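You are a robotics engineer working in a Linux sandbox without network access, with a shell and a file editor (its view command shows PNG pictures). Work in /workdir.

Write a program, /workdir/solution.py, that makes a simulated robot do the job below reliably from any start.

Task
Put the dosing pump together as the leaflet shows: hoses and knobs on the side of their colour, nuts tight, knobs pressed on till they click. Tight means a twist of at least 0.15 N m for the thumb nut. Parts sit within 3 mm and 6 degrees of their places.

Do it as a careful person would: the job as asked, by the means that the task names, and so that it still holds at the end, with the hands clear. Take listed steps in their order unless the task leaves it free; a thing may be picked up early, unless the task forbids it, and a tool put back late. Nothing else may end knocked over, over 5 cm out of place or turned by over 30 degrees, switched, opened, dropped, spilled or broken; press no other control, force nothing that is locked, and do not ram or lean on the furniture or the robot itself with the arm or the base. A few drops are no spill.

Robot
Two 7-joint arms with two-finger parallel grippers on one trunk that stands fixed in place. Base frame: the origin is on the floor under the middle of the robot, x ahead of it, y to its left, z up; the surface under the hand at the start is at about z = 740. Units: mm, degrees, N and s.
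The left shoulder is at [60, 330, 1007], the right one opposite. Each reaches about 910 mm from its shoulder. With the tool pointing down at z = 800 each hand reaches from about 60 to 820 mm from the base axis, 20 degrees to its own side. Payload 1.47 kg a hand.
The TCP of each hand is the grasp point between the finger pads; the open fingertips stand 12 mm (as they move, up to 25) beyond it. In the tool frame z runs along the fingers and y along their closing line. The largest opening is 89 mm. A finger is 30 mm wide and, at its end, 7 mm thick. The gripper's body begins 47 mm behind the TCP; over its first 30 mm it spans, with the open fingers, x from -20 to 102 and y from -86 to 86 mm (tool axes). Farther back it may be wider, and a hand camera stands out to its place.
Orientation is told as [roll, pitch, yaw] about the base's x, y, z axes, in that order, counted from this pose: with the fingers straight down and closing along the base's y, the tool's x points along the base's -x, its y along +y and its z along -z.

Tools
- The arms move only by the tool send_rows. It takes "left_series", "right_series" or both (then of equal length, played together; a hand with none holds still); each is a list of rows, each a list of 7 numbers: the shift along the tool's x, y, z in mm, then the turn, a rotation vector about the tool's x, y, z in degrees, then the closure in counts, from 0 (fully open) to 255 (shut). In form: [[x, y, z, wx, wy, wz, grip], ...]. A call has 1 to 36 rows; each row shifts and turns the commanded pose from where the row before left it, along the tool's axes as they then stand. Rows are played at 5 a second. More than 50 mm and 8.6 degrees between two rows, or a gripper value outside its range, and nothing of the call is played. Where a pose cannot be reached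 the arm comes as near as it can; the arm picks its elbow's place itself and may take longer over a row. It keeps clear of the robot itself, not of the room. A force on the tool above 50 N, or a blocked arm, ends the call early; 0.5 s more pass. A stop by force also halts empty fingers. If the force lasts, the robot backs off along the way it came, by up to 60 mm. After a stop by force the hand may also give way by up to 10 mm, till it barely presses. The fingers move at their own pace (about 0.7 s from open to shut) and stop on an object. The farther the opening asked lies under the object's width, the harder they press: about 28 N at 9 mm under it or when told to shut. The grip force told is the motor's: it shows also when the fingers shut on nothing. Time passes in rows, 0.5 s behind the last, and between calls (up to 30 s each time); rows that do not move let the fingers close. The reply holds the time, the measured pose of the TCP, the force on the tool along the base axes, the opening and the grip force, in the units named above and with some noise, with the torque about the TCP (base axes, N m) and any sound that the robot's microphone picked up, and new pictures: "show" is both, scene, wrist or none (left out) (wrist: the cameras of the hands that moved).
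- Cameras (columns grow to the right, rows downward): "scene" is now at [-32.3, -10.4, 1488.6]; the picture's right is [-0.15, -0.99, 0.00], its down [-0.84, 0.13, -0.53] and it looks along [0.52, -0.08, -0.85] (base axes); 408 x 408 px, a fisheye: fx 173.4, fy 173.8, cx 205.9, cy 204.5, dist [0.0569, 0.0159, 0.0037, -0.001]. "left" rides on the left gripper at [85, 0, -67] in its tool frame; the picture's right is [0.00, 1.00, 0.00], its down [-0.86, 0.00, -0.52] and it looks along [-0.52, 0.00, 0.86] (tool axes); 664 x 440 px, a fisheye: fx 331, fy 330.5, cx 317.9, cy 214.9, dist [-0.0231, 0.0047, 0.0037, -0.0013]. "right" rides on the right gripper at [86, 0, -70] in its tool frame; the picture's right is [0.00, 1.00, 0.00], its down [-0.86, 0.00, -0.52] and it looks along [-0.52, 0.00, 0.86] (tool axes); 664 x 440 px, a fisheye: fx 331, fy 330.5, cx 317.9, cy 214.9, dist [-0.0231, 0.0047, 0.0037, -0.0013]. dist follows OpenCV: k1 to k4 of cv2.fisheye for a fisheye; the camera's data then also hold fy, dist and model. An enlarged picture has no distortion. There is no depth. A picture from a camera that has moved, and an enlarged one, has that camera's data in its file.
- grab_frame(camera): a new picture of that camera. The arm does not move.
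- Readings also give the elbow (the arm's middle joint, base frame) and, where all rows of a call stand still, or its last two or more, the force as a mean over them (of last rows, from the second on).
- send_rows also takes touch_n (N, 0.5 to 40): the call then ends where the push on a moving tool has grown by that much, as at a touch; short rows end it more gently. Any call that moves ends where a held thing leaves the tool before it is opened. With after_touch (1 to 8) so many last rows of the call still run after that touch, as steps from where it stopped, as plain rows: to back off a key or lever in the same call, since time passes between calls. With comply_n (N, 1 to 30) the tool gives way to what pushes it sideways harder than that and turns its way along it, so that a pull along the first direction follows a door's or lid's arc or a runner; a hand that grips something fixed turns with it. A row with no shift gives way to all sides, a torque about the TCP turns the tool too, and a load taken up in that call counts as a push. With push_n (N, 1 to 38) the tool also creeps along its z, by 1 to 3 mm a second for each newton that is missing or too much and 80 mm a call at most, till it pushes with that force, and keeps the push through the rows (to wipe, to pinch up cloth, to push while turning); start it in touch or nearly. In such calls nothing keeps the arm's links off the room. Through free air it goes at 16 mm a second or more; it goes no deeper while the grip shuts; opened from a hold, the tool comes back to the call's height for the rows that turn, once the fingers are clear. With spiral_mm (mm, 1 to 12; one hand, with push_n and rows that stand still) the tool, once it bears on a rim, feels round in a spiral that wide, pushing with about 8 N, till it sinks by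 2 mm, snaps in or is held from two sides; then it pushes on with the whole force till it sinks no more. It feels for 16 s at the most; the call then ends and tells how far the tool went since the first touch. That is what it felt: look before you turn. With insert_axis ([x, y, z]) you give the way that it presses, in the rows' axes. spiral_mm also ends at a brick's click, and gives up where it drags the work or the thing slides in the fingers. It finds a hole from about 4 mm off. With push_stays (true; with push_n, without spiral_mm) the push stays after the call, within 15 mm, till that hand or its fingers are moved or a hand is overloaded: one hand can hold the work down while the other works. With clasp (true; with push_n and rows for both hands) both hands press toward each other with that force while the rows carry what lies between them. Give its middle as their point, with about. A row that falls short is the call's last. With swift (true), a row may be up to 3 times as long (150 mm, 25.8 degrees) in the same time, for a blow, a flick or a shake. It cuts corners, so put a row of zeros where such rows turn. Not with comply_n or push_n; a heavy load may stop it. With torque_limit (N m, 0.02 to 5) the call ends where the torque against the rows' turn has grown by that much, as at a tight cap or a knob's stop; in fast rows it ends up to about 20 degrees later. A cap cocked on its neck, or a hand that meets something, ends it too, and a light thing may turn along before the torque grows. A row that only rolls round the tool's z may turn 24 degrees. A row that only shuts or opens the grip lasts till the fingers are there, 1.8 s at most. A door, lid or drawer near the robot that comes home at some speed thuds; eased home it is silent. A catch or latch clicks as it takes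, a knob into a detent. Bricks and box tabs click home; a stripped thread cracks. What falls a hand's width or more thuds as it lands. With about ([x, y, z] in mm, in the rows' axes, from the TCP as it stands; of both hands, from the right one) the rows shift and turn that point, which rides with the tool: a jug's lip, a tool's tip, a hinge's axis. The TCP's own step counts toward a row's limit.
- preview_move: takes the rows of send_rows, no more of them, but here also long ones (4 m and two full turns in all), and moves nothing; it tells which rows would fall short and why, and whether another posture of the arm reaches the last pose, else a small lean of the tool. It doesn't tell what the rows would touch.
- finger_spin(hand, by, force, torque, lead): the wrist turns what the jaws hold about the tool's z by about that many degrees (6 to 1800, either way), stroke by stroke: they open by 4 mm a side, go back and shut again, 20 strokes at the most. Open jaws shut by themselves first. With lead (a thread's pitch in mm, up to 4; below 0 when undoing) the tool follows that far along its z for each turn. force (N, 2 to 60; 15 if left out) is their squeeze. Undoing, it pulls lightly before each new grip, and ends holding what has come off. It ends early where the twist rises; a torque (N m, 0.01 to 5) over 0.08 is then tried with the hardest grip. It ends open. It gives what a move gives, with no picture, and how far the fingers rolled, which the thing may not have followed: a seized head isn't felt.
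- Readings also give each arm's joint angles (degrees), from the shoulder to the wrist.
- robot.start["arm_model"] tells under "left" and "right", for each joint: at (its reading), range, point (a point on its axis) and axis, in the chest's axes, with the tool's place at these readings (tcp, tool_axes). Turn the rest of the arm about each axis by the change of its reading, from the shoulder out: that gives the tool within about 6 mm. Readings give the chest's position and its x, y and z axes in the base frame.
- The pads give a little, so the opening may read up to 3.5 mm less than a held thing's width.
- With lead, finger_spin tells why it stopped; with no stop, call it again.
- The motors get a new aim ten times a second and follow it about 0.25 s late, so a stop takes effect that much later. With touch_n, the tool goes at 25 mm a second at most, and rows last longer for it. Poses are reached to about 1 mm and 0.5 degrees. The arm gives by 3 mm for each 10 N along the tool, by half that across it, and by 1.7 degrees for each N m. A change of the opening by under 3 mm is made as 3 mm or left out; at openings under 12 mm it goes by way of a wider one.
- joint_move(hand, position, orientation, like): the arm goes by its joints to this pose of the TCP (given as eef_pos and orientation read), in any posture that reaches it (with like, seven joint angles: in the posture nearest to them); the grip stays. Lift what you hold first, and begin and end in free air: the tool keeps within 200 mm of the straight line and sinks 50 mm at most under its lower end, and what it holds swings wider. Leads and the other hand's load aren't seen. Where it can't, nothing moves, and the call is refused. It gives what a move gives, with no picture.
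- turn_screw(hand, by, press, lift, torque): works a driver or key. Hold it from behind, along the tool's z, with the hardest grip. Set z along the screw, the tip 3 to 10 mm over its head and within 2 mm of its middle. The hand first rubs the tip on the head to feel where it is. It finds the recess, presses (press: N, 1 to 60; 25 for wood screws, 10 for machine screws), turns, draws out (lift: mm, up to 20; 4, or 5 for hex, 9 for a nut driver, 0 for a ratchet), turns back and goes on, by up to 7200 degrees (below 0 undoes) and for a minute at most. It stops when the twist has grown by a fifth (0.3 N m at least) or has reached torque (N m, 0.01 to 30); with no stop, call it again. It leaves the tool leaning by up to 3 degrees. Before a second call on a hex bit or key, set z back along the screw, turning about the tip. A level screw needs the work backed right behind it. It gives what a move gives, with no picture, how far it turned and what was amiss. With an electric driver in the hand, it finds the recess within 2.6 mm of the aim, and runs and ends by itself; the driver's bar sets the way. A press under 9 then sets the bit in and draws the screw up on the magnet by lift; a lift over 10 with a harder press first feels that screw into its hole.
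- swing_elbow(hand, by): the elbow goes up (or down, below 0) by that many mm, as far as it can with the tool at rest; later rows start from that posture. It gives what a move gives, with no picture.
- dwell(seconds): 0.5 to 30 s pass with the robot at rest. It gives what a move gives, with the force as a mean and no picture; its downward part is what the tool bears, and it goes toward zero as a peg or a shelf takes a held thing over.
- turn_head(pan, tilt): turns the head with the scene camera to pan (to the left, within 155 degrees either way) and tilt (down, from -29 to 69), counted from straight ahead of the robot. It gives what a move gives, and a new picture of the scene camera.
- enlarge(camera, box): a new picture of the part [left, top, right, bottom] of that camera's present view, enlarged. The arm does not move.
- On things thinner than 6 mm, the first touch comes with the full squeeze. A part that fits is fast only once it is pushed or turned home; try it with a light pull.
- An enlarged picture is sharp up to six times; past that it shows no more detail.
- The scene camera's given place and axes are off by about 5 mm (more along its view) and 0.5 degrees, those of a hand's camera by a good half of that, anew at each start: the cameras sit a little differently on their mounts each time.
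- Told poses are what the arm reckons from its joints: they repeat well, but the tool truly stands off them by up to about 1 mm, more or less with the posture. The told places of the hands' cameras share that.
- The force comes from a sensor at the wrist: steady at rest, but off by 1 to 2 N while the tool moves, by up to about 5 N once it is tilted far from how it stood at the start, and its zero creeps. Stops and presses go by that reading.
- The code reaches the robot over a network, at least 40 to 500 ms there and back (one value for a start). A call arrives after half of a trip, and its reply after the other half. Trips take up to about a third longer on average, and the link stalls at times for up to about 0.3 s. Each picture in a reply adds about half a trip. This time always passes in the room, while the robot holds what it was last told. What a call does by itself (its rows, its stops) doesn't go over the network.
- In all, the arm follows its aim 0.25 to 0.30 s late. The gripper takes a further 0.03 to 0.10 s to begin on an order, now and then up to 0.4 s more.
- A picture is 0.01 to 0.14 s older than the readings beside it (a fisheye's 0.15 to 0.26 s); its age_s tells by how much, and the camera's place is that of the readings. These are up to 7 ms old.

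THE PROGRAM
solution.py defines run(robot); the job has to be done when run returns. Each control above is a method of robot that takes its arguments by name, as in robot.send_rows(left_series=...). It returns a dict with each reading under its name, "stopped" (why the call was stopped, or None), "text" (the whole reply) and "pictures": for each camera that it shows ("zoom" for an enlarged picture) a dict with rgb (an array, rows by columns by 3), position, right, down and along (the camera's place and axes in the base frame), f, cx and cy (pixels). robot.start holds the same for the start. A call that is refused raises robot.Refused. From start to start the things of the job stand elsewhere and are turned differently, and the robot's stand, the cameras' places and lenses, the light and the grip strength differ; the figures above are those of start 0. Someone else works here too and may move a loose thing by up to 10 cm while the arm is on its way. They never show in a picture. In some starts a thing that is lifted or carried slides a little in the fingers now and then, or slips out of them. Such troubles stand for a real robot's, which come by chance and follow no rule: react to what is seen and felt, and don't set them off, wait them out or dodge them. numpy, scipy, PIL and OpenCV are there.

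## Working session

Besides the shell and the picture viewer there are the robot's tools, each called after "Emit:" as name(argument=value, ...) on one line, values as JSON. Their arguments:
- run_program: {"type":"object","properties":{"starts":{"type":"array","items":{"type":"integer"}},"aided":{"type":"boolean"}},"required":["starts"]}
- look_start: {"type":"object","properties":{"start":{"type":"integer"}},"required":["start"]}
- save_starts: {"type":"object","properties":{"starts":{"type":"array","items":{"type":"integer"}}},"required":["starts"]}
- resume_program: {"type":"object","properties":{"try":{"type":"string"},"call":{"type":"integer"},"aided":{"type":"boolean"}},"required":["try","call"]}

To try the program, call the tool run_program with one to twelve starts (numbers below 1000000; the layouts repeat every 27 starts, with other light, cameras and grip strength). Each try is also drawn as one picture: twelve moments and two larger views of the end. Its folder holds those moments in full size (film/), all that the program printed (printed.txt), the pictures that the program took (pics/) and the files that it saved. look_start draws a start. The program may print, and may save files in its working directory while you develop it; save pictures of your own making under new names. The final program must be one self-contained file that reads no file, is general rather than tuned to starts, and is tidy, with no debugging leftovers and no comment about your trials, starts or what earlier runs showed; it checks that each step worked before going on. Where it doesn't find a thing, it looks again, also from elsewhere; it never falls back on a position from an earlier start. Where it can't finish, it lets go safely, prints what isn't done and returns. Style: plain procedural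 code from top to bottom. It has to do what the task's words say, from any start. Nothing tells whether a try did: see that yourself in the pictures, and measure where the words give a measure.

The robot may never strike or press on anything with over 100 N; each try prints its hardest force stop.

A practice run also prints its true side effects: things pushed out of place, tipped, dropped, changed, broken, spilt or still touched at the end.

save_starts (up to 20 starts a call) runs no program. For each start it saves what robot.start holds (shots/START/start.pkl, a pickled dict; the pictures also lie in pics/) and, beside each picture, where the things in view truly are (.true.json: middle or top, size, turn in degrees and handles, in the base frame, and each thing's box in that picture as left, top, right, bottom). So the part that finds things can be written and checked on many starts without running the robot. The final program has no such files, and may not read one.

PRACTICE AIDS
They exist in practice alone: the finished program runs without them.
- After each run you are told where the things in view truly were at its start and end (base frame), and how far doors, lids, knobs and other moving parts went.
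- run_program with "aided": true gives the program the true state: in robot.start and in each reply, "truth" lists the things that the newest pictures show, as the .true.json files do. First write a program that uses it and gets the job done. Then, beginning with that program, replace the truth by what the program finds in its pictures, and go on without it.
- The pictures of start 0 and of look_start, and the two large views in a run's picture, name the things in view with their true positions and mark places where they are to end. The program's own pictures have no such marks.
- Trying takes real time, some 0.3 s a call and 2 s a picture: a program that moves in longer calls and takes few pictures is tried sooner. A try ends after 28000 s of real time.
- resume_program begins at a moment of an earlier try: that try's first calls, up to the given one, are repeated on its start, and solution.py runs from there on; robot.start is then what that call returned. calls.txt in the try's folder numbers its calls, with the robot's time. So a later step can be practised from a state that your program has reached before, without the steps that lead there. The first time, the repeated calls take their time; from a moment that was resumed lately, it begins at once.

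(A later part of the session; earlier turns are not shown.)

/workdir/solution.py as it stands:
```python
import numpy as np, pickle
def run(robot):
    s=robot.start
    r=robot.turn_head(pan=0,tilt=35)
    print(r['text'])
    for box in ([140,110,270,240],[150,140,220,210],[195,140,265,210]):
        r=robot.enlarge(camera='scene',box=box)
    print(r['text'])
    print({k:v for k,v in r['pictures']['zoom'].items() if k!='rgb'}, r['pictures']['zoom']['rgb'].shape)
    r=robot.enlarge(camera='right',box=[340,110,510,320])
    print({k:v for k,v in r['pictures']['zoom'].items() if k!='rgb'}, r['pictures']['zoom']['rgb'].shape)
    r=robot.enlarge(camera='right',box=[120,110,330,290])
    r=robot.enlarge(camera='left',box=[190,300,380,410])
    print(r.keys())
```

View /workdir/v.png

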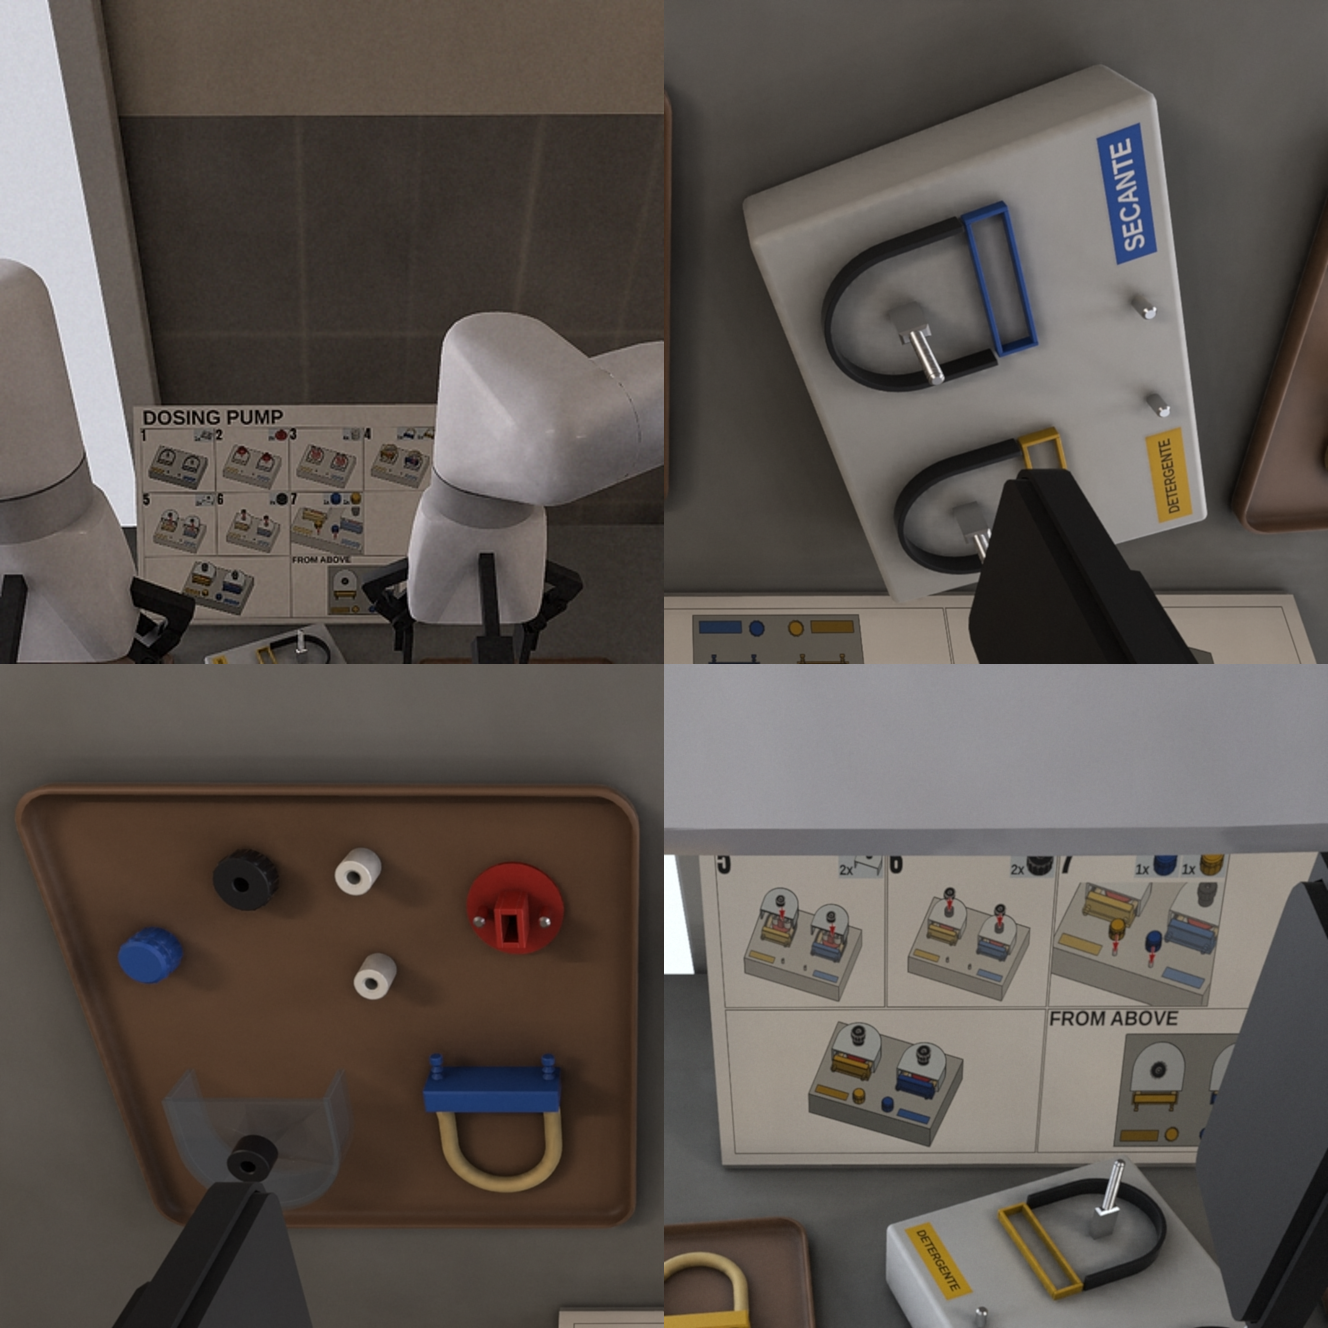

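```bash
mkdir -p /workdir/dev; cd /workdir; cat > dev/base.py <<'E'
import numpy as np, pickle, cv2
from scipy.spatial.transform import Rotation as Rot
R0=np.diag([-1.,1.,-1.])
S={}
def ori(rpy): return Rot.from_euler('xyz',rpy,degrees=True).as_matrix()@R0
def note(r):
    if 'left_eef_pos' in r: S['r']=r
    return r
def pose(h):
    r=S['r']; return np.array(r[h+'_eef_pos'],float), ori(r[h+'_orientation'])
def rows_to(p0,Ra,p1,Rb,grip,step=45.,turn=8.):
    w=Rot.from_matrix(Ra.T@Rb).as_rotvec(degrees=True)
    n=max(1,int(np.ceil(np.linalg.norm(p1-p0)/step)),int(np.ceil(np.linalg.norm(w)/turn)))
    out=[];R=Ra
    for i in range(n):
        out.append([*map(float,R.T@(p1-p0)/n),*map(float,w/n),grip])
        R=R@Rot.from_rotvec(w/n,degrees=True).as_matrix()
    return out
G={'left':0,'right':0}
def go(robot,h,p,rpy,grip=None,step=45.,turn=8.,**kw):
    if grip is not None: G[h]=grip
    p0,Ra=pose(h)
    rows=rows_to(p0,Ra,np.array(p,float),ori(rpy),G[h],step,turn)
    for i in range(0,len(rows),36):
        r=note(robot.send_rows(**{h+'_series':rows[i:i+36]},**kw))
        if r['stopped']: break
    print(h,'go',np.round(p,1),rpy,'->',r[h+'_eef_pos'],r[h+'_orientation'],'F',r[h+'_wrist_force'],'T',r[h+'_wrist_torque'],'op',r[h+'_opening'],r[h+'_gripper_force'],r['stopped'],'t',r['clock'])
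    return r
E
cat > dev/e1.py <<'E'
def run(robot):
    note(robot.start)
    go(robot,'left',[350,500,1050],[0,0,0])
    go(robot,'right',[350,-500,1050],[0,0,0])
    robot.turn_head(pan=0,tilt=35)
    robot.enlarge(camera='scene',box=[160,180,240,260])
    go(robot,'right',[560,-50,1100],[0,0,0])
    r=go(robot,'right',[650,50,1000],[0,-55,0],show='wrist')
    for b in ([150,60,330,240],[300,60,480,240],[150,200,330,380],[300,200,480,380]):
        robot.enlarge(camera='right',box=b)
    print(r['text'])
E
cat dev/base.py dev/e1.py > solution.py
```

```text
(no output)
```

Emit:
run_program(starts=[0])

```text
start 0: the program ran to its end; ended at 18 s after 10 calls; force stops 0; side effects: none; picture: runs/005_start0/film.png
truly, at the start (base frame, mm): dosing pump middle [592.0, 54.0, 792.0], turned -157.0 degrees; pump rotor middle [527.0, 258.0, 756.0], turned -84.0 degrees; pump roller middle [500.0, 321.0, 753.0], turned -84.0 degrees; pump roller middle [550.0, 326.0, 753.0], turned -84.0 degrees; yellow pump hose middle [642.0, 285.0, 755.0], turned -84.0 degrees; pump cover middle [633.0, 399.0, 765.0], turned -84.0 degrees; pump rotor middle [515.0, -150.0, 756.0], turned -90.0 degrees; pump roller middle [495.0, -215.0, 753.0], turned -90.0 degrees; pump roller middle [545.0, -215.0, 753.0], turned -90.0 degrees; blue pump hose middle [632.0, -165.0, 755.0], turned -90.0 degrees; pump cover middle [635.0, -280.0, 765.0], turned -90.0 degrees; thumb nut middle [500.0, 371.0, 750.0], turned -84.0 degrees; yellow speed knob middle [530.0, 424.0, 753.0], turned -84.0 degrees; thumb nut middle [500.0, -265.0, 750.0], turned -90.0 degrees; blue speed knob middle [535.0, -315.0, 753.0], turned -90.0 degrees; brown rinse aid tray middle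 [580.0, -225.0, 746.0], turned -90.0 degrees
truly, at the end (base frame, mm): dosing pump middle [592.0, 54.0, 792.0], turned -157.0 degrees; pump rotor middle [527.0, 258.0, 756.0], turned -84.0 degrees; pump roller middle [500.0, 321.0, 753.0], turned -84.0 degrees; pump roller middle [550.0, 326.0, 753.0], turned -84.0 degrees; yellow pump hose middle [642.0, 285.0, 755.0], turned -84.0 degrees; pump cover middle [633.0, 399.0, 765.0], turned -84.0 degrees; pump rotor middle [515.0, -150.0, 756.0], turned -90.0 degrees; pump roller middle [495.0, -215.0, 753.0], turned -90.0 degrees; pump roller middle [545.0, -215.0, 753.0], turned -90.0 degrees; blue pump hose middle [632.0, -165.0, 755.0], turned -90.0 degrees; pump cover middle [635.0, -280.0, 765.0], turned -90.0 degrees; thumb nut middle [500.0, 371.0, 750.0], turned -84.0 degrees; yellow speed knob middle [530.0, 424.0, 753.0], turned -84.0 degrees; thumb nut middle [500.0, -265.0, 750.0], turned -90.0 degrees; blue speed knob middle [535.0, -315.0, 753.0], turned -90.0 degrees; pump leaflet middle [867.0, 70.0, 873.0], turned -90.0 degrees
left go [ 350  500 1050] [0, 0, 0] -> [350.5, 500.0, 1051.0] [0.1, 0.0, 0.0] F [-0.1, 0.1, 0.0] T [-0.03, -0.01, 0.0] op 88.8 0.1 None t 3.1
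right go [ 350 -500 1050] [0, 0, 0] -> [349.6, -499.1, 1050.2] [0.0, 0.0, 0.0] F [0.1, 0.0, -0.5] T [0.0, 0.02, 0.0] op 88.8 0.0 None t 6.8
right go [ 560  -50 1100] [0, 0, 0] -> [559.7, -51.8, 1100.0] [0.0, 0.0, 0.0] F [0.1, 0.4, -0.4] T [-0.05, 0.01, 0.0] op 88.8 0.1 None t 13.0
right go [ 650   50 1000] [0, -55, 0] -> [650.2, 49.7, 998.6] [-0.4, -55.0, 0.2] F [-2.7, 1.8, -0.7] T [-0.16, -0.32, -0.23] op 88.8 0.1 None t 16.1
clock: 16.1
left_eef_pos: [350.4, 499.8, 1050.6]
left_orientation: [0.1, 0.0, 0.0]
left_wrist_force: [0.2, -0.1, -0.1]
left_wrist_torque: [0.01, 0.03, -0.01]
left_opening: 88.8
left_gripper_force: 0.2
left_joint angles: [52.1, -60.2, -49.4, 125.6, -42.1, 99.9, -166.7]
left_elbow: [-54.0, 542.1, 1182.0]
right_eef_pos: [650.2, 49.7, 998.6]
right_orientation: [-0.4, -55.0, 0.2]
right_wrist_force: [-2.7, 1.8, -0.7]
right_wrist_torque: [-0.16, -0.32, -0.23]
right_opening: 88.8
right_gripper_force: 0.1
right_joint angles: [92.4, 44.4, -66.6, 104.5, 5.4, 11.4, -135.0]
right_elbow: [99.0, -108.0, 1201.9]
right joints allow a turn about the tool's z of: [350.0, -80.0]
chest position: [0.0, -0.1, 1006.9]
chest axes: [[1.0, 0.0, 0.0], [0.0, 1.0, 0.0], [0.0, 0.0, 1.0]]
head pan, tilt: [-0.1, 35.1]
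```

```bash
cd /workdir; cat > dev/mont.py <<'E'
import sys
from PIL import Image, ImageDraw
def mont(files,out='/workdir/v.png',cols=2,size=664,rot=None):
    rows=(len(files)+cols-1)//cols
    ims=[]
    for i,f in enumerate(files):
        r=f.endswith('@'); f=f.rstrip('@')
        a=Image.open(f).convert('RGB')
        if r: a=a.rotate(180)
        s=size/max(a.size); a=a.resize((int(a.size[0]*s),int(a.size[1]*s)),Image.LANCZOS)
        ImageDraw.Draw(a).text((3,3),f.split('/')[-1],fill=(0,255,0)); ims.append(a)
    h=max(a.size[1] for a in ims)
    im=Image.new('RGB',(cols*size,rows*h))
    for i,a in enumerate(ims): im.paste(a,((i%cols)*size,(i//cols)*h))
    im.save(out)
if __name__=='__main__':
    mont(sys.argv[3:],cols=int(sys.argv[1]),size=int(sys.argv[2]))
E
ls runs/005_start0/pics/*.png; d=runs/005_start0/pics; python3 dev/mont.py 2 664 $d/002_zoom.png $d/003_right.png@ $d/007_zoom.png@ $d/006_zoom.png@ $d/005_zoom.png@ $d/004_zoom.png@
```

```text
runs/005_start0/pics/000_left.png
runs/005_start0/pics/000_right.png
runs/005_start0/pics/000_scene.png
runs/005_start0/pics/004_scene.png
runs/005_start0/pics/005_zoom.png
runs/005_start0/pics/007_right.png
runs/005_start0/pics/009_zoom.png
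runs/005_start0/pics/010_zoom.png
runs/005_start0/pics/011_zoom.png
runs/005_start0/pics/012_zoom.pngTraceback (most recent call last):
  File "/workdir/dev/mont.py", line 17, in <module>
    mont(sys.argv[3:],cols=int(sys.argv[1]),size=int(sys.argv[2]))
    ~~~~^^^^^^^^^^^^^^^^^^^^^^^^^^^^^^^^^^^^^^^^^^^^^^^^^^^^^^^^^^
  File "/workdir/dev/mont.py", line 8, in mont
    a=Image.open(f).convert('RGB')
      ~~~~~~~~~~^^^
    fp = builtins.open(filename, "rb")
FileNotFoundError: [Errno 2] No such file or directory: 'runs/005_start0/pics/002_zoom.png'
```

View /workdir/v.png

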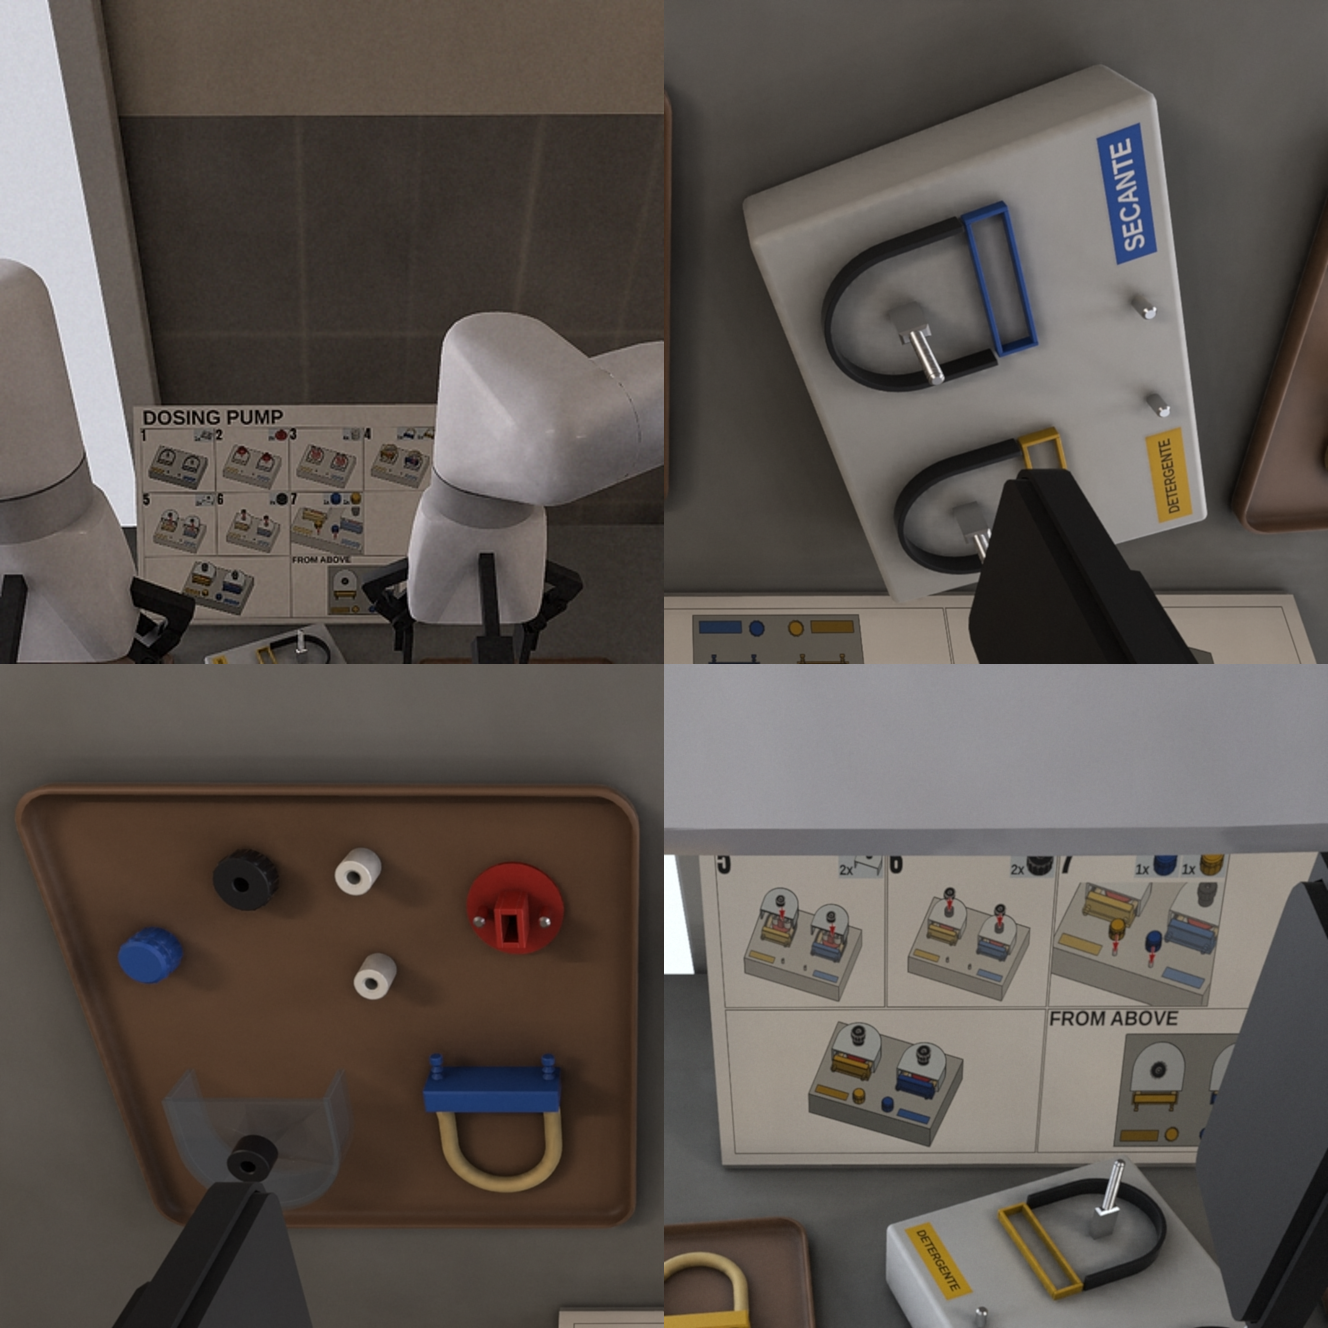

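```bash
cd /workdir; d=runs/005_start0/pics; python3 dev/mont.py 2 664 $d/005_zoom.png $d/007_right.png@ $d/012_zoom.png@ $d/011_zoom.png@ $d/010_zoom.png@ $d/009_zoom.png@
```

```text
(no output)
```

View /workdir/v.png

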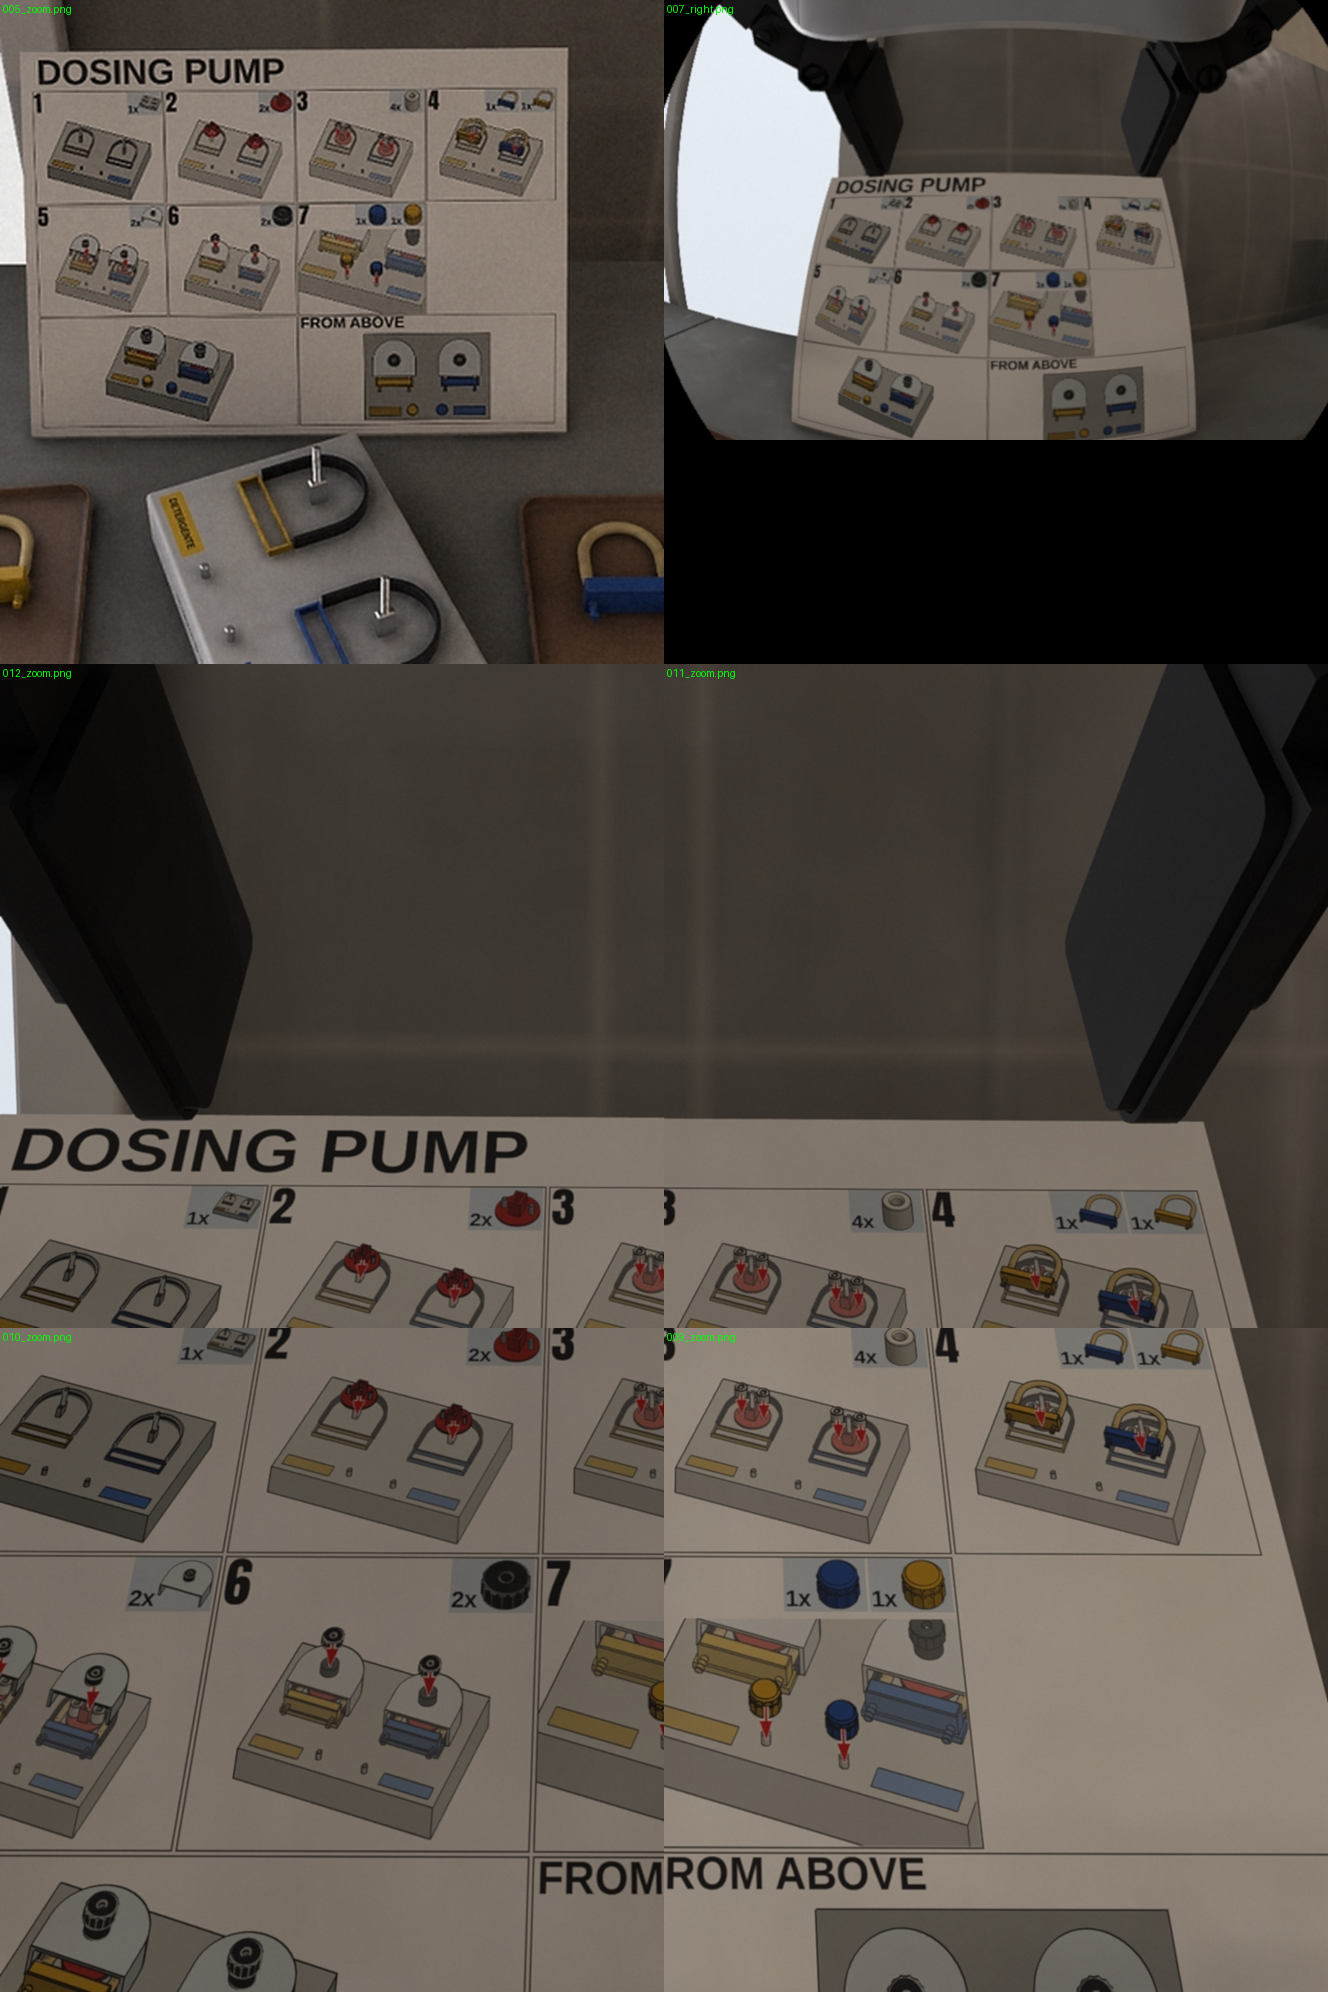

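```bash
cd /workdir; cat >> dev/base.py <<'E'
CAM={}
def camera(h):
    p,R=pose(h); c=CAM[h]
    return p+R@c['t'], R@c['R']
def init(robot):
    r=note(robot.start)
    for h in ('left','right'):
        if h in r['pictures']:
            c=r['pictures'][h]; p,R=pose(h)
            CAM[h]=dict(t=R.T@(c['position']-p),R=R.T@np.array([c['right'],c['down'],c['along']]).T,f=c['f'],fy=c['fy'],cx=c['cx'],cy=c['cy'],dist=c['dist'])
def fish(h,P):
    C,R=camera(h); c=CAM[h]; q=(np.atleast_2d(P)-C)@R
    r=np.hypot(q[:,0],q[:,1]); th=np.arctan2(r,q[:,2]); k=c['dist']
    d=th*(1+k[0]*th**2+k[1]*th**4+k[2]*th**6+k[3]*th**8)/np.maximum(r,1e-9)
    return np.c_[c['cx']+c['f']*d*q[:,0],c['cy']+c['fy']*d*q[:,1]]
LOG=[]
def zoom(robot,h,P,rad,tag=''):
    u=fish(h,P)[0]; C,R=camera(h); s=max(55,331*rad/np.linalg.norm(P-C))
    u=np.clip(u,[s,s],[664-s,440-s])
    box=[int(u[0]-s),int(u[1]-s),int(u[0]+s),int(u[1]+s)]
    r=robot.enlarge(camera=h,box=box); z=r['pictures']['zoom']
    LOG.append(dict(tag=tag,hand=h,box=box,pic=z,pos=S['r'][h+'_eef_pos'],ori=S['r'][h+'_orientation'],q=S['r'][h+'_joint angles']))
    return z
def dump(): pickle.dump(LOG,open('log.pkl','wb'))
def rz(a): return Rot.from_euler('z',a,degrees=True).as_matrix()
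E
cat > dev/e2.py <<'E'
def run(robot):
    init(robot)
    go(robot,'left',[350,500,1050],[0,0,0])
    h='right'
    c=np.array([592,54,790.]); Rp=rz(-157)
    B=c+Rp@[55,20,0]; Y=c+Rp@[-55,20,0]; K=c+Rp@[0,-55,0]
    go(robot,h,c+[0,0,200],[0,0,0]); zoom(robot,h,c,150,'all')
    for yaw in (0,60,120,-30):
        for name,P in (('B',B),('Y',Y),('K',K)):
            r=go(robot,h,P+rz(yaw)@[60,0,95],[0,0,yaw]); zoom(robot,h,P+[0,0,10],60,f'{name}{yaw}')
        print(r['text'])
        go(robot,h,B+rz(yaw)@[-15,0,85],[0,0,yaw]); zoom(robot,h,B+[0,0,25],45,f'Bs{yaw}')
        go(robot,h,K+rz(yaw)@[-15,0,85],[0,0,yaw]); zoom(robot,h,K+[0,0,5],30,f'Ks{yaw}')
    go(robot,h,[560,-150,900],[0,0,0])
    for name,P,rad in (('rotor',[515,-150,756],30),('roller',[495,-215,753],15),('nut',[500,-265,750],18),('knob',[535,-315,753],18),('hose',[632,-165,755],55),('cover',[635,-280,765],55)):
        P=np.array(P,float)
        go(robot,h,[P[0]+75,P[1],825 if name in('hose','cover') else 815],[0,0,0]); zoom(robot,h,P,rad,name+'_top')
        go(robot,h,[P[0]-30,P[1],820],[0,0,0]); zoom(robot,h,P,rad,name+'_x')
        if name in('hose','cover','rotor'):
            go(robot,h,[P[0],P[1]-30,850],[0,0,0])
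            go(robot,h,[P[0],P[1]-30,850],[0,0,90])
            go(robot,h,[P[0],P[1]-50,825],[0,0,90]); zoom(robot,h,P,rad,name+'_y')
            go(robot,h,[P[0],P[1]-30,850],[0,0,90])
            go(robot,h,[P[0],P[1]-30,850],[0,0,0])
    dump()
E
cat dev/base.py dev/e2.py > solution.py
```

```text
(no output)
```

Emit:
run_program(starts=[0])

```text
start 0: the program ran to its end; ended at 101 s after 86 calls; force stops 0; side effects: none; picture: runs/006_start0/film.png
truly, at the start (base frame, mm): dosing pump middle [592.0, 54.0, 792.0], turned -157.0 degrees; pump rotor middle [527.0, 258.0, 756.0], turned -84.0 degrees; pump roller middle [500.0, 321.0, 753.0], turned -84.0 degrees; pump roller middle [550.0, 326.0, 753.0], turned -84.0 degrees; yellow pump hose middle [642.0, 285.0, 755.0], turned -84.0 degrees; pump cover middle [633.0, 399.0, 765.0], turned -84.0 degrees; pump rotor middle [515.0, -150.0, 756.0], turned -90.0 degrees; pump roller middle [495.0, -215.0, 753.0], turned -90.0 degrees; pump roller middle [545.0, -215.0, 753.0], turned -90.0 degrees; blue pump hose middle [632.0, -165.0, 755.0], turned -90.0 degrees; pump cover middle [635.0, -280.0, 765.0], turned -90.0 degrees; thumb nut middle [500.0, 371.0, 750.0], turned -84.0 degrees; yellow speed knob middle [530.0, 424.0, 753.0], turned -84.0 degrees; thumb nut middle [500.0, -265.0, 750.0], turned -90.0 degrees; blue speed knob middle [535.0, -315.0, 753.0], turned -90.0 degrees; brown rinse aid tray middle [580.0, -225.0, 746.0], turned -90.0 degrees
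truly, at the end (base frame, mm): dosing pump middle [592.0, 54.0, 792.0], turned -157.0 degrees; pump rotor middle [527.0, 258.0, 756.0], turned -84.0 degrees; pump roller middle [500.0, 321.0, 753.0], turned -84.0 degrees; pump roller middle [550.0, 326.0, 753.0], turned -84.0 degrees; yellow pump hose middle [642.0, 285.0, 755.0], turned -84.0 degrees; pump cover middle [633.0, 399.0, 765.0], turned -84.0 degrees; pump rotor middle [515.0, -150.0, 756.0], turned -90.0 degrees; pump roller middle [495.0, -215.0, 753.0], turned -90.0 degrees; pump roller middle [545.0, -215.0, 753.0], turned -90.0 degrees; blue pump hose middle [632.0, -165.0, 755.0], turned -90.0 degrees; pump cover middle [635.0, -280.0, 765.0], turned -90.0 degrees; thumb nut middle [500.0, 371.0, 750.0], turned -84.0 degrees; yellow speed knob middle [530.0, 424.0, 753.0], turned -84.0 degrees; thumb nut middle [500.0, -265.0, 750.0], turned -90.0 degrees; blue speed knob middle [535.0, -315.0, 753.0], turned -90.0 degrees; brown rinse aid tray middle [580.0, -225.0, 746.0], turned -90.0 degrees
 [ 470. -265.  820.] [0, 0, 0] -> [469.6, -265.0, 820.5] [-0.1, -0.3, 0.0] F [-0.2, -0.3, -0.3] T [0.02, -0.01, 0.01] op 88.8 0.1 None t 71.7
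right go [ 610. -315.  815.] [0, 0, 0] -> [611.1, -315.9, 814.5] [0.1, 0.4, 0.1] F [0.0, 0.2, -0.2] T [-0.02, 0.0, -0.01] op 88.8 0.0 None t 73.8
right go [ 505. -315.  820.] [0, 0, 0] -> [504.6, -313.9, 819.6] [0.0, -0.3, -0.1] F [0.1, -0.2, -0.2] T [0.04, 0.02, 0.01] op 88.8 0.1 None t 75.8
right go [ 707. -165.  825.] [0, 0, 0] -> [707.2, -165.4, 822.9] [-0.2, 0.4, 0.0] F [0.3, 0.1, -0.5] T [-0.02, 0.04, 0.0] op 88.8 0.0 None t 78.3
right go [ 602. -165.  820.] [0, 0, 0] -> [601.3, -165.0, 820.8] [-0.1, -0.2, 0.1] F [0.0, 0.3, -0.4] T [-0.03, 0.02, 0.0] op 88.8 0.0 None t 80.5
right go [ 632. -195.  850.] [0, 0, 0] -> [632.5, -195.4, 849.2] [0.1, 0.2, 0.0] F [0.0, 0.3, -0.1] T [-0.04, 0.02, -0.01] op 88.8 0.1 None t 82.2
right go [ 632. -195.  850.] [0, 0, 90] -> [633.0, -194.9, 850.1] [0.1, -0.1, 47.6] F [0.1, 0.1, -0.4] T [-0.02, 0.01, -0.01] op 88.8 0.2 None t 84.5
right go [ 632. -215.  825.] [0, 0, 90] -> [632.9, -194.8, 850.0] [0.1, -0.1, 47.5] F [0.2, 0.2, -0.3] T [-0.03, 0.02, 0.0] op 88.8 0.0 None t 85.6
right go [ 632. -195.  850.] [0, 0, 90] -> [632.9, -194.8, 850.0] [0.1, -0.1, 47.5] F [-0.2, 0.2, -0.2] T [-0.02, -0.03, -0.01] op 88.8 0.1 None t 87.2
right go [ 632. -195.  850.] [0, 0, 0] -> [631.6, -194.6, 850.2] [0.0, 0.0, -0.1] F [0.0, 0.0, -0.4] T [0.0, 0.0, 0.01] op 88.8 0.2 None t 89.3
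right go [ 710. -280.  825.] [0, 0, 0] -> [710.6, -280.4, 825.1] [0.1, 0.1, 0.3] F [-0.1, 0.3, -0.2] T [-0.04, -0.02, 0.0] op 88.8 0.1 None t 90.8
right go [ 605. -280.  820.] [0, 0, 0] -> [604.6, -280.2, 819.5] [0.0, -0.2, 0.2] F [0.2, 0.1, -0.4] T [0.0, 0.04, 0.0] op 88.8 0.1 None t 92.8
right go [ 635. -310.  850.] [0, 0, 0] -> [634.6, -309.4, 849.9] [0.0, 0.0, -0.2] F [0.0, 0.2, -0.4] T [-0.03, 0.0, 0.0] op 88.8 0.1 None t 94.5
right go [ 635. -310.  850.] [0, 0, 90] -> [634.9, -310.3, 850.2] [0.0, 0.0, 37.8] F [0.2, 0.2, -0.2] T [-0.02, 0.05, -0.01] op 88.8 0.2 None t 96.5
right go [ 635. -330.  825.] [0, 0, 90] -> [635.0, -310.2, 850.3] [0.0, 0.0, 37.7] F [0.1, 0.2, -0.3] T [-0.02, 0.02, -0.01] op 88.8 0.1 None t 97.6
right go [ 635. -310.  850.] [0, 0, 90] -> [635.0, -310.2, 850.3] [0.0, 0.0, 37.7] F [-0.1, 0.0, -0.2] T [0.01, 0.0, -0.01] op 88.8 0.1 None t 99.1
right go [ 635. -310.  850.] [0, 0, 0] -> [635.3, -310.1, 850.0] [-0.2, 0.0, -0.1] F [0.1, 0.4, -0.2] T [-0.06, 0.02, 0.0] op 88.8 0.0 None t 101.0
```

```bash
cd /workdir; grep ' go ' runs/006_start0/printed.txt | cut -c1-95 | head -30; grep -E 'right_joint|allow' runs/006_start0/printed.txt; ls runs/006_start0; cat > dev/show.py <<'E'
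import pickle,sys,numpy as np
from PIL import Image, ImageDraw
def show(ims,names,cols=3,size=500,out='/workdir/v.png'):
    rows=(len(ims)+cols-1)//cols
    L=[]
    for a,n in zip(ims,names):
        a=Image.fromarray(a); s=size/max(a.size); a=a.resize((int(a.size[0]*s),int(a.size[1]*s)),Image.LANCZOS)
        ImageDraw.Draw(a).text((3,3),n,fill=(0,255,0)); L.append(a)
    h=max(a.size[1] for a in L)
    im=Image.new('RGB',(cols*size,rows*h))
    for i,a in enumerate(L): im.paste(a,((i%cols)*size,(i//cols)*h))
    im.save(out)
if __name__=='__main__':
    L=pickle.load(open(sys.argv[1],'rb'))
    sel=[l for t in sys.argv[4:] for l in L if l['tag']==t] if len(sys.argv)>4 else L
    show([l['pic']['rgb'] for l in sel],[l['tag'] for l in sel],int(sys.argv[2]),int(sys.argv[3]))
E
python3 dev/show.py runs/006_start0/log.pkl 3 500 all B0 Y0 K0 Bs0 Ks0
```

```text
left go [ 350  500 1050] [0, 0, 0] -> [349.7, 500.0, 1050.0] [-0.1, 0.1, 0.0] F [0.0, 0.3, 0.2]
right go [592.  54. 990.] [0, 0, 0] -> [591.2, 54.3, 988.1] [-0.1, 0.2, 0.0] F [0.0, -0.1, -0.3
right go [609.2  14.1 885. ] [0, 0, 0] -> [610.6, 14.5, 887.6] [0.1, 0.0, 0.0] F [-0.2, 0.1, 0.
right go [710.4  57.1 885. ] [0, 0, 0] -> [669.9, 40.0, 884.6] [0.1, -0.2, 0.0] F [-0.3, 0.0, 0
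right go [630.5 104.6 885. ] [0, 0, 0] -> [632.9, 95.5, 884.8] [0.1, -0.2, 0.0] F [0.2, 0.1, -0
right go [534.2  14.1 875. ] [0, 0, 0] -> [534.0, 13.4, 874.5] [0.2, -0.4, 0.0] F [-0.2, 0.2, -
right go [555.5 104.6 875. ] [0, 0, 0] -> [556.8, 104.7, 875.2] [-0.3, 0.3, -0.1] F [0.2, 0.5, 
right go [579.2  66.1 885. ] [0, 0, 60] -> [578.5, 67.8, 883.9] [0.0, -0.1, 59.8] F [0.1, 0.3, 
right go [680.4 109.  885. ] [0, 0, 60] -> [592.3, 73.0, 884.7] [0.0, -0.1, 60.1] F [0.0, 0.2, 
right go [600.5 156.6 885. ] [0, 0, 60] -> [592.3, 73.1, 884.6] [0.0, -0.1, 60.1] F [0.3, -0.1,
right go [541.7   1.1 875. ] [0, 0, 60] -> [541.8, 0.5, 875.5] [0.0, -0.1, 59.7] F [0.4, 0.1, -
right go [563.   91.6 875. ] [0, 0, 60] -> [563.9, 91.8, 874.3] [0.1, 0.0, 59.7] F [0.1, 0.2, 0
right go [519.2  66.1 885. ] [0, 0, 120] -> [559.1, 89.0, 874.7] [0.1, 0.0, 65.7] F [0.0, 0.0, 
right go [620.4 109.  885. ] [0, 0, 120] -> [559.0, 89.2, 874.8] [0.1, 0.0, 65.7] F [0.2, 0.3, 
right go [540.5 156.6 885. ] [0, 0, 120] -> [559.0, 89.2, 874.8] [0.1, 0.0, 65.7] F [0.0, 0.1, 
right go [556.7   1.1 875. ] [0, 0, 120] -> [559.0, 89.2, 874.8] [0.1, 0.0, 65.7] F [0.1, 0.1, 
right go [578.   91.6 875. ] [0, 0, 120] -> [559.0, 89.2, 874.8] [0.1, 0.0, 65.7] F [0.2, 0.2, 
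right go [601.1 -15.9 885. ] [0, 0, -30] -> [601.2, -15.5, 886.6] [0.0, -0.1, -30.1] F [-0.1, 0
right go [702.4  27.1 885. ] [0, 0, -30] -> [680.6, 17.7, 885.3] [0.0, -0.1, -30.0] F [0.3, 0.2
right go [622.5  74.6 885. ] [0, 0, -30] -> [621.5, 74.7, 885.2] [0.0, -0.1, -29.9] F [0.0, -0.
right go [536.2  21.6 875. ] [0, 0, -30] -> [536.7, 21.5, 874.3] [0.1, -0.2, -30.0] F [0.0, -0.
right go [557.5 112.1 875. ] [0, 0, -30] -> [558.7, 111.4, 875.4] [-0.2, 0.4, -30.0] F [0.1, 0.
right go [ 560 -150  900] [0, 0, 0] -> [559.2, -149.8, 899.4] [0.3, -0.3, 0.3] F [0.1, 0.4, -0.
right go [ 590. -150.  815.] [0, 0, 0] -> [589.1, -149.4, 815.4] [-0.2, 0.1, -0.5] F [0.0, -0.1
right go [ 485. -150.  820.] [0, 0, 0] -> [485.7, -151.0, 820.2] [-0.1, -0.1, -0.1] F [0.2, -0.
right go [ 515. -180.  850.] [0, 0, 0] -> [514.7, -178.9, 850.2] [0.3, 0.1, 0.1] F [0.1, 0.2, -
right go [ 515. -180.  850.] [0, 0, 90] -> [515.2, -181.3, 849.8] [0.1, 0.0, 62.5] F [0.3, -0.9
right go [ 515. -200.  825.] [0, 0, 90] -> [515.2, -180.4, 849.3] [0.1, 0.0, 62.5] F [0.2, -0.1
right go [ 515. -180.  850.] [0, 0, 90] -> [515.1, -180.4, 849.3] [0.1, 0.0, 62.5] F [0.3, 0.2,
right go [ 515. -180.  850.] [0, 0, 0] -> [514.8, -180.1, 850.3] [0.0, 0.1, -0.2] F [0.0, 0.3, 
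right_joint angles: [36.2, 70.2, 2.5, 20.3, -2.4, 89.3, -143.0]
right joints allow a turn about the tool's z of: [320.0, -30.0]
right_joint angles: [3.1, 84.2, 103.1, 61.0, -91.2, 104.1, -175.4]
right joints allow a turn about the tool's z of: [350.0, 0.0]
right_joint angles: [1.6, 85.7, 103.1, 68.5, -90.7, 103.8, -175.2]
right joints allow a turn about the tool's z of: [350.0, 0.0]
right_joint angles: [9.7, 81.2, 98.4, 47.1, -89.4, 102.1, -92.5]
right joints allow a turn about the tool's z of: [260.0, -80.0]
calls.txt
film
film.png
log.pkl
pics
printed.txt
solution.py
```

View /workdir/v.png

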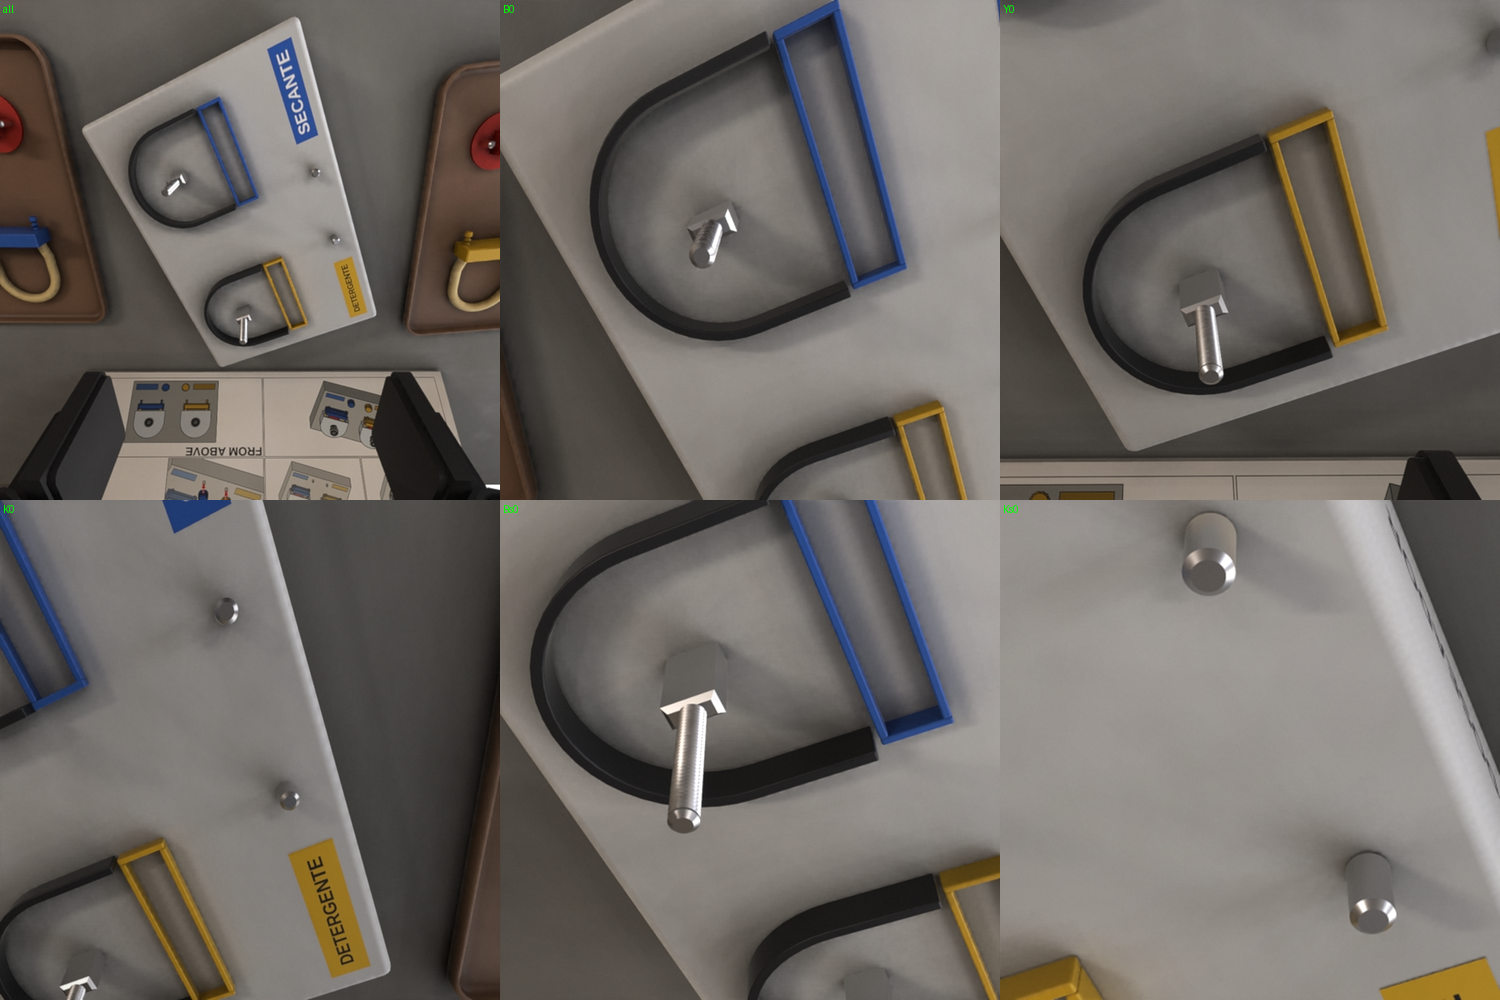

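```bash
cd /workdir; python3 dev/show.py runs/006_start0/log.pkl 4 450 rotor_top rotor_x rotor_y roller_top roller_x nut_top nut_x knob_top knob_x hose_top hose_x hose_y cover_top cover_x cover_y
```

```text
(no output)
```

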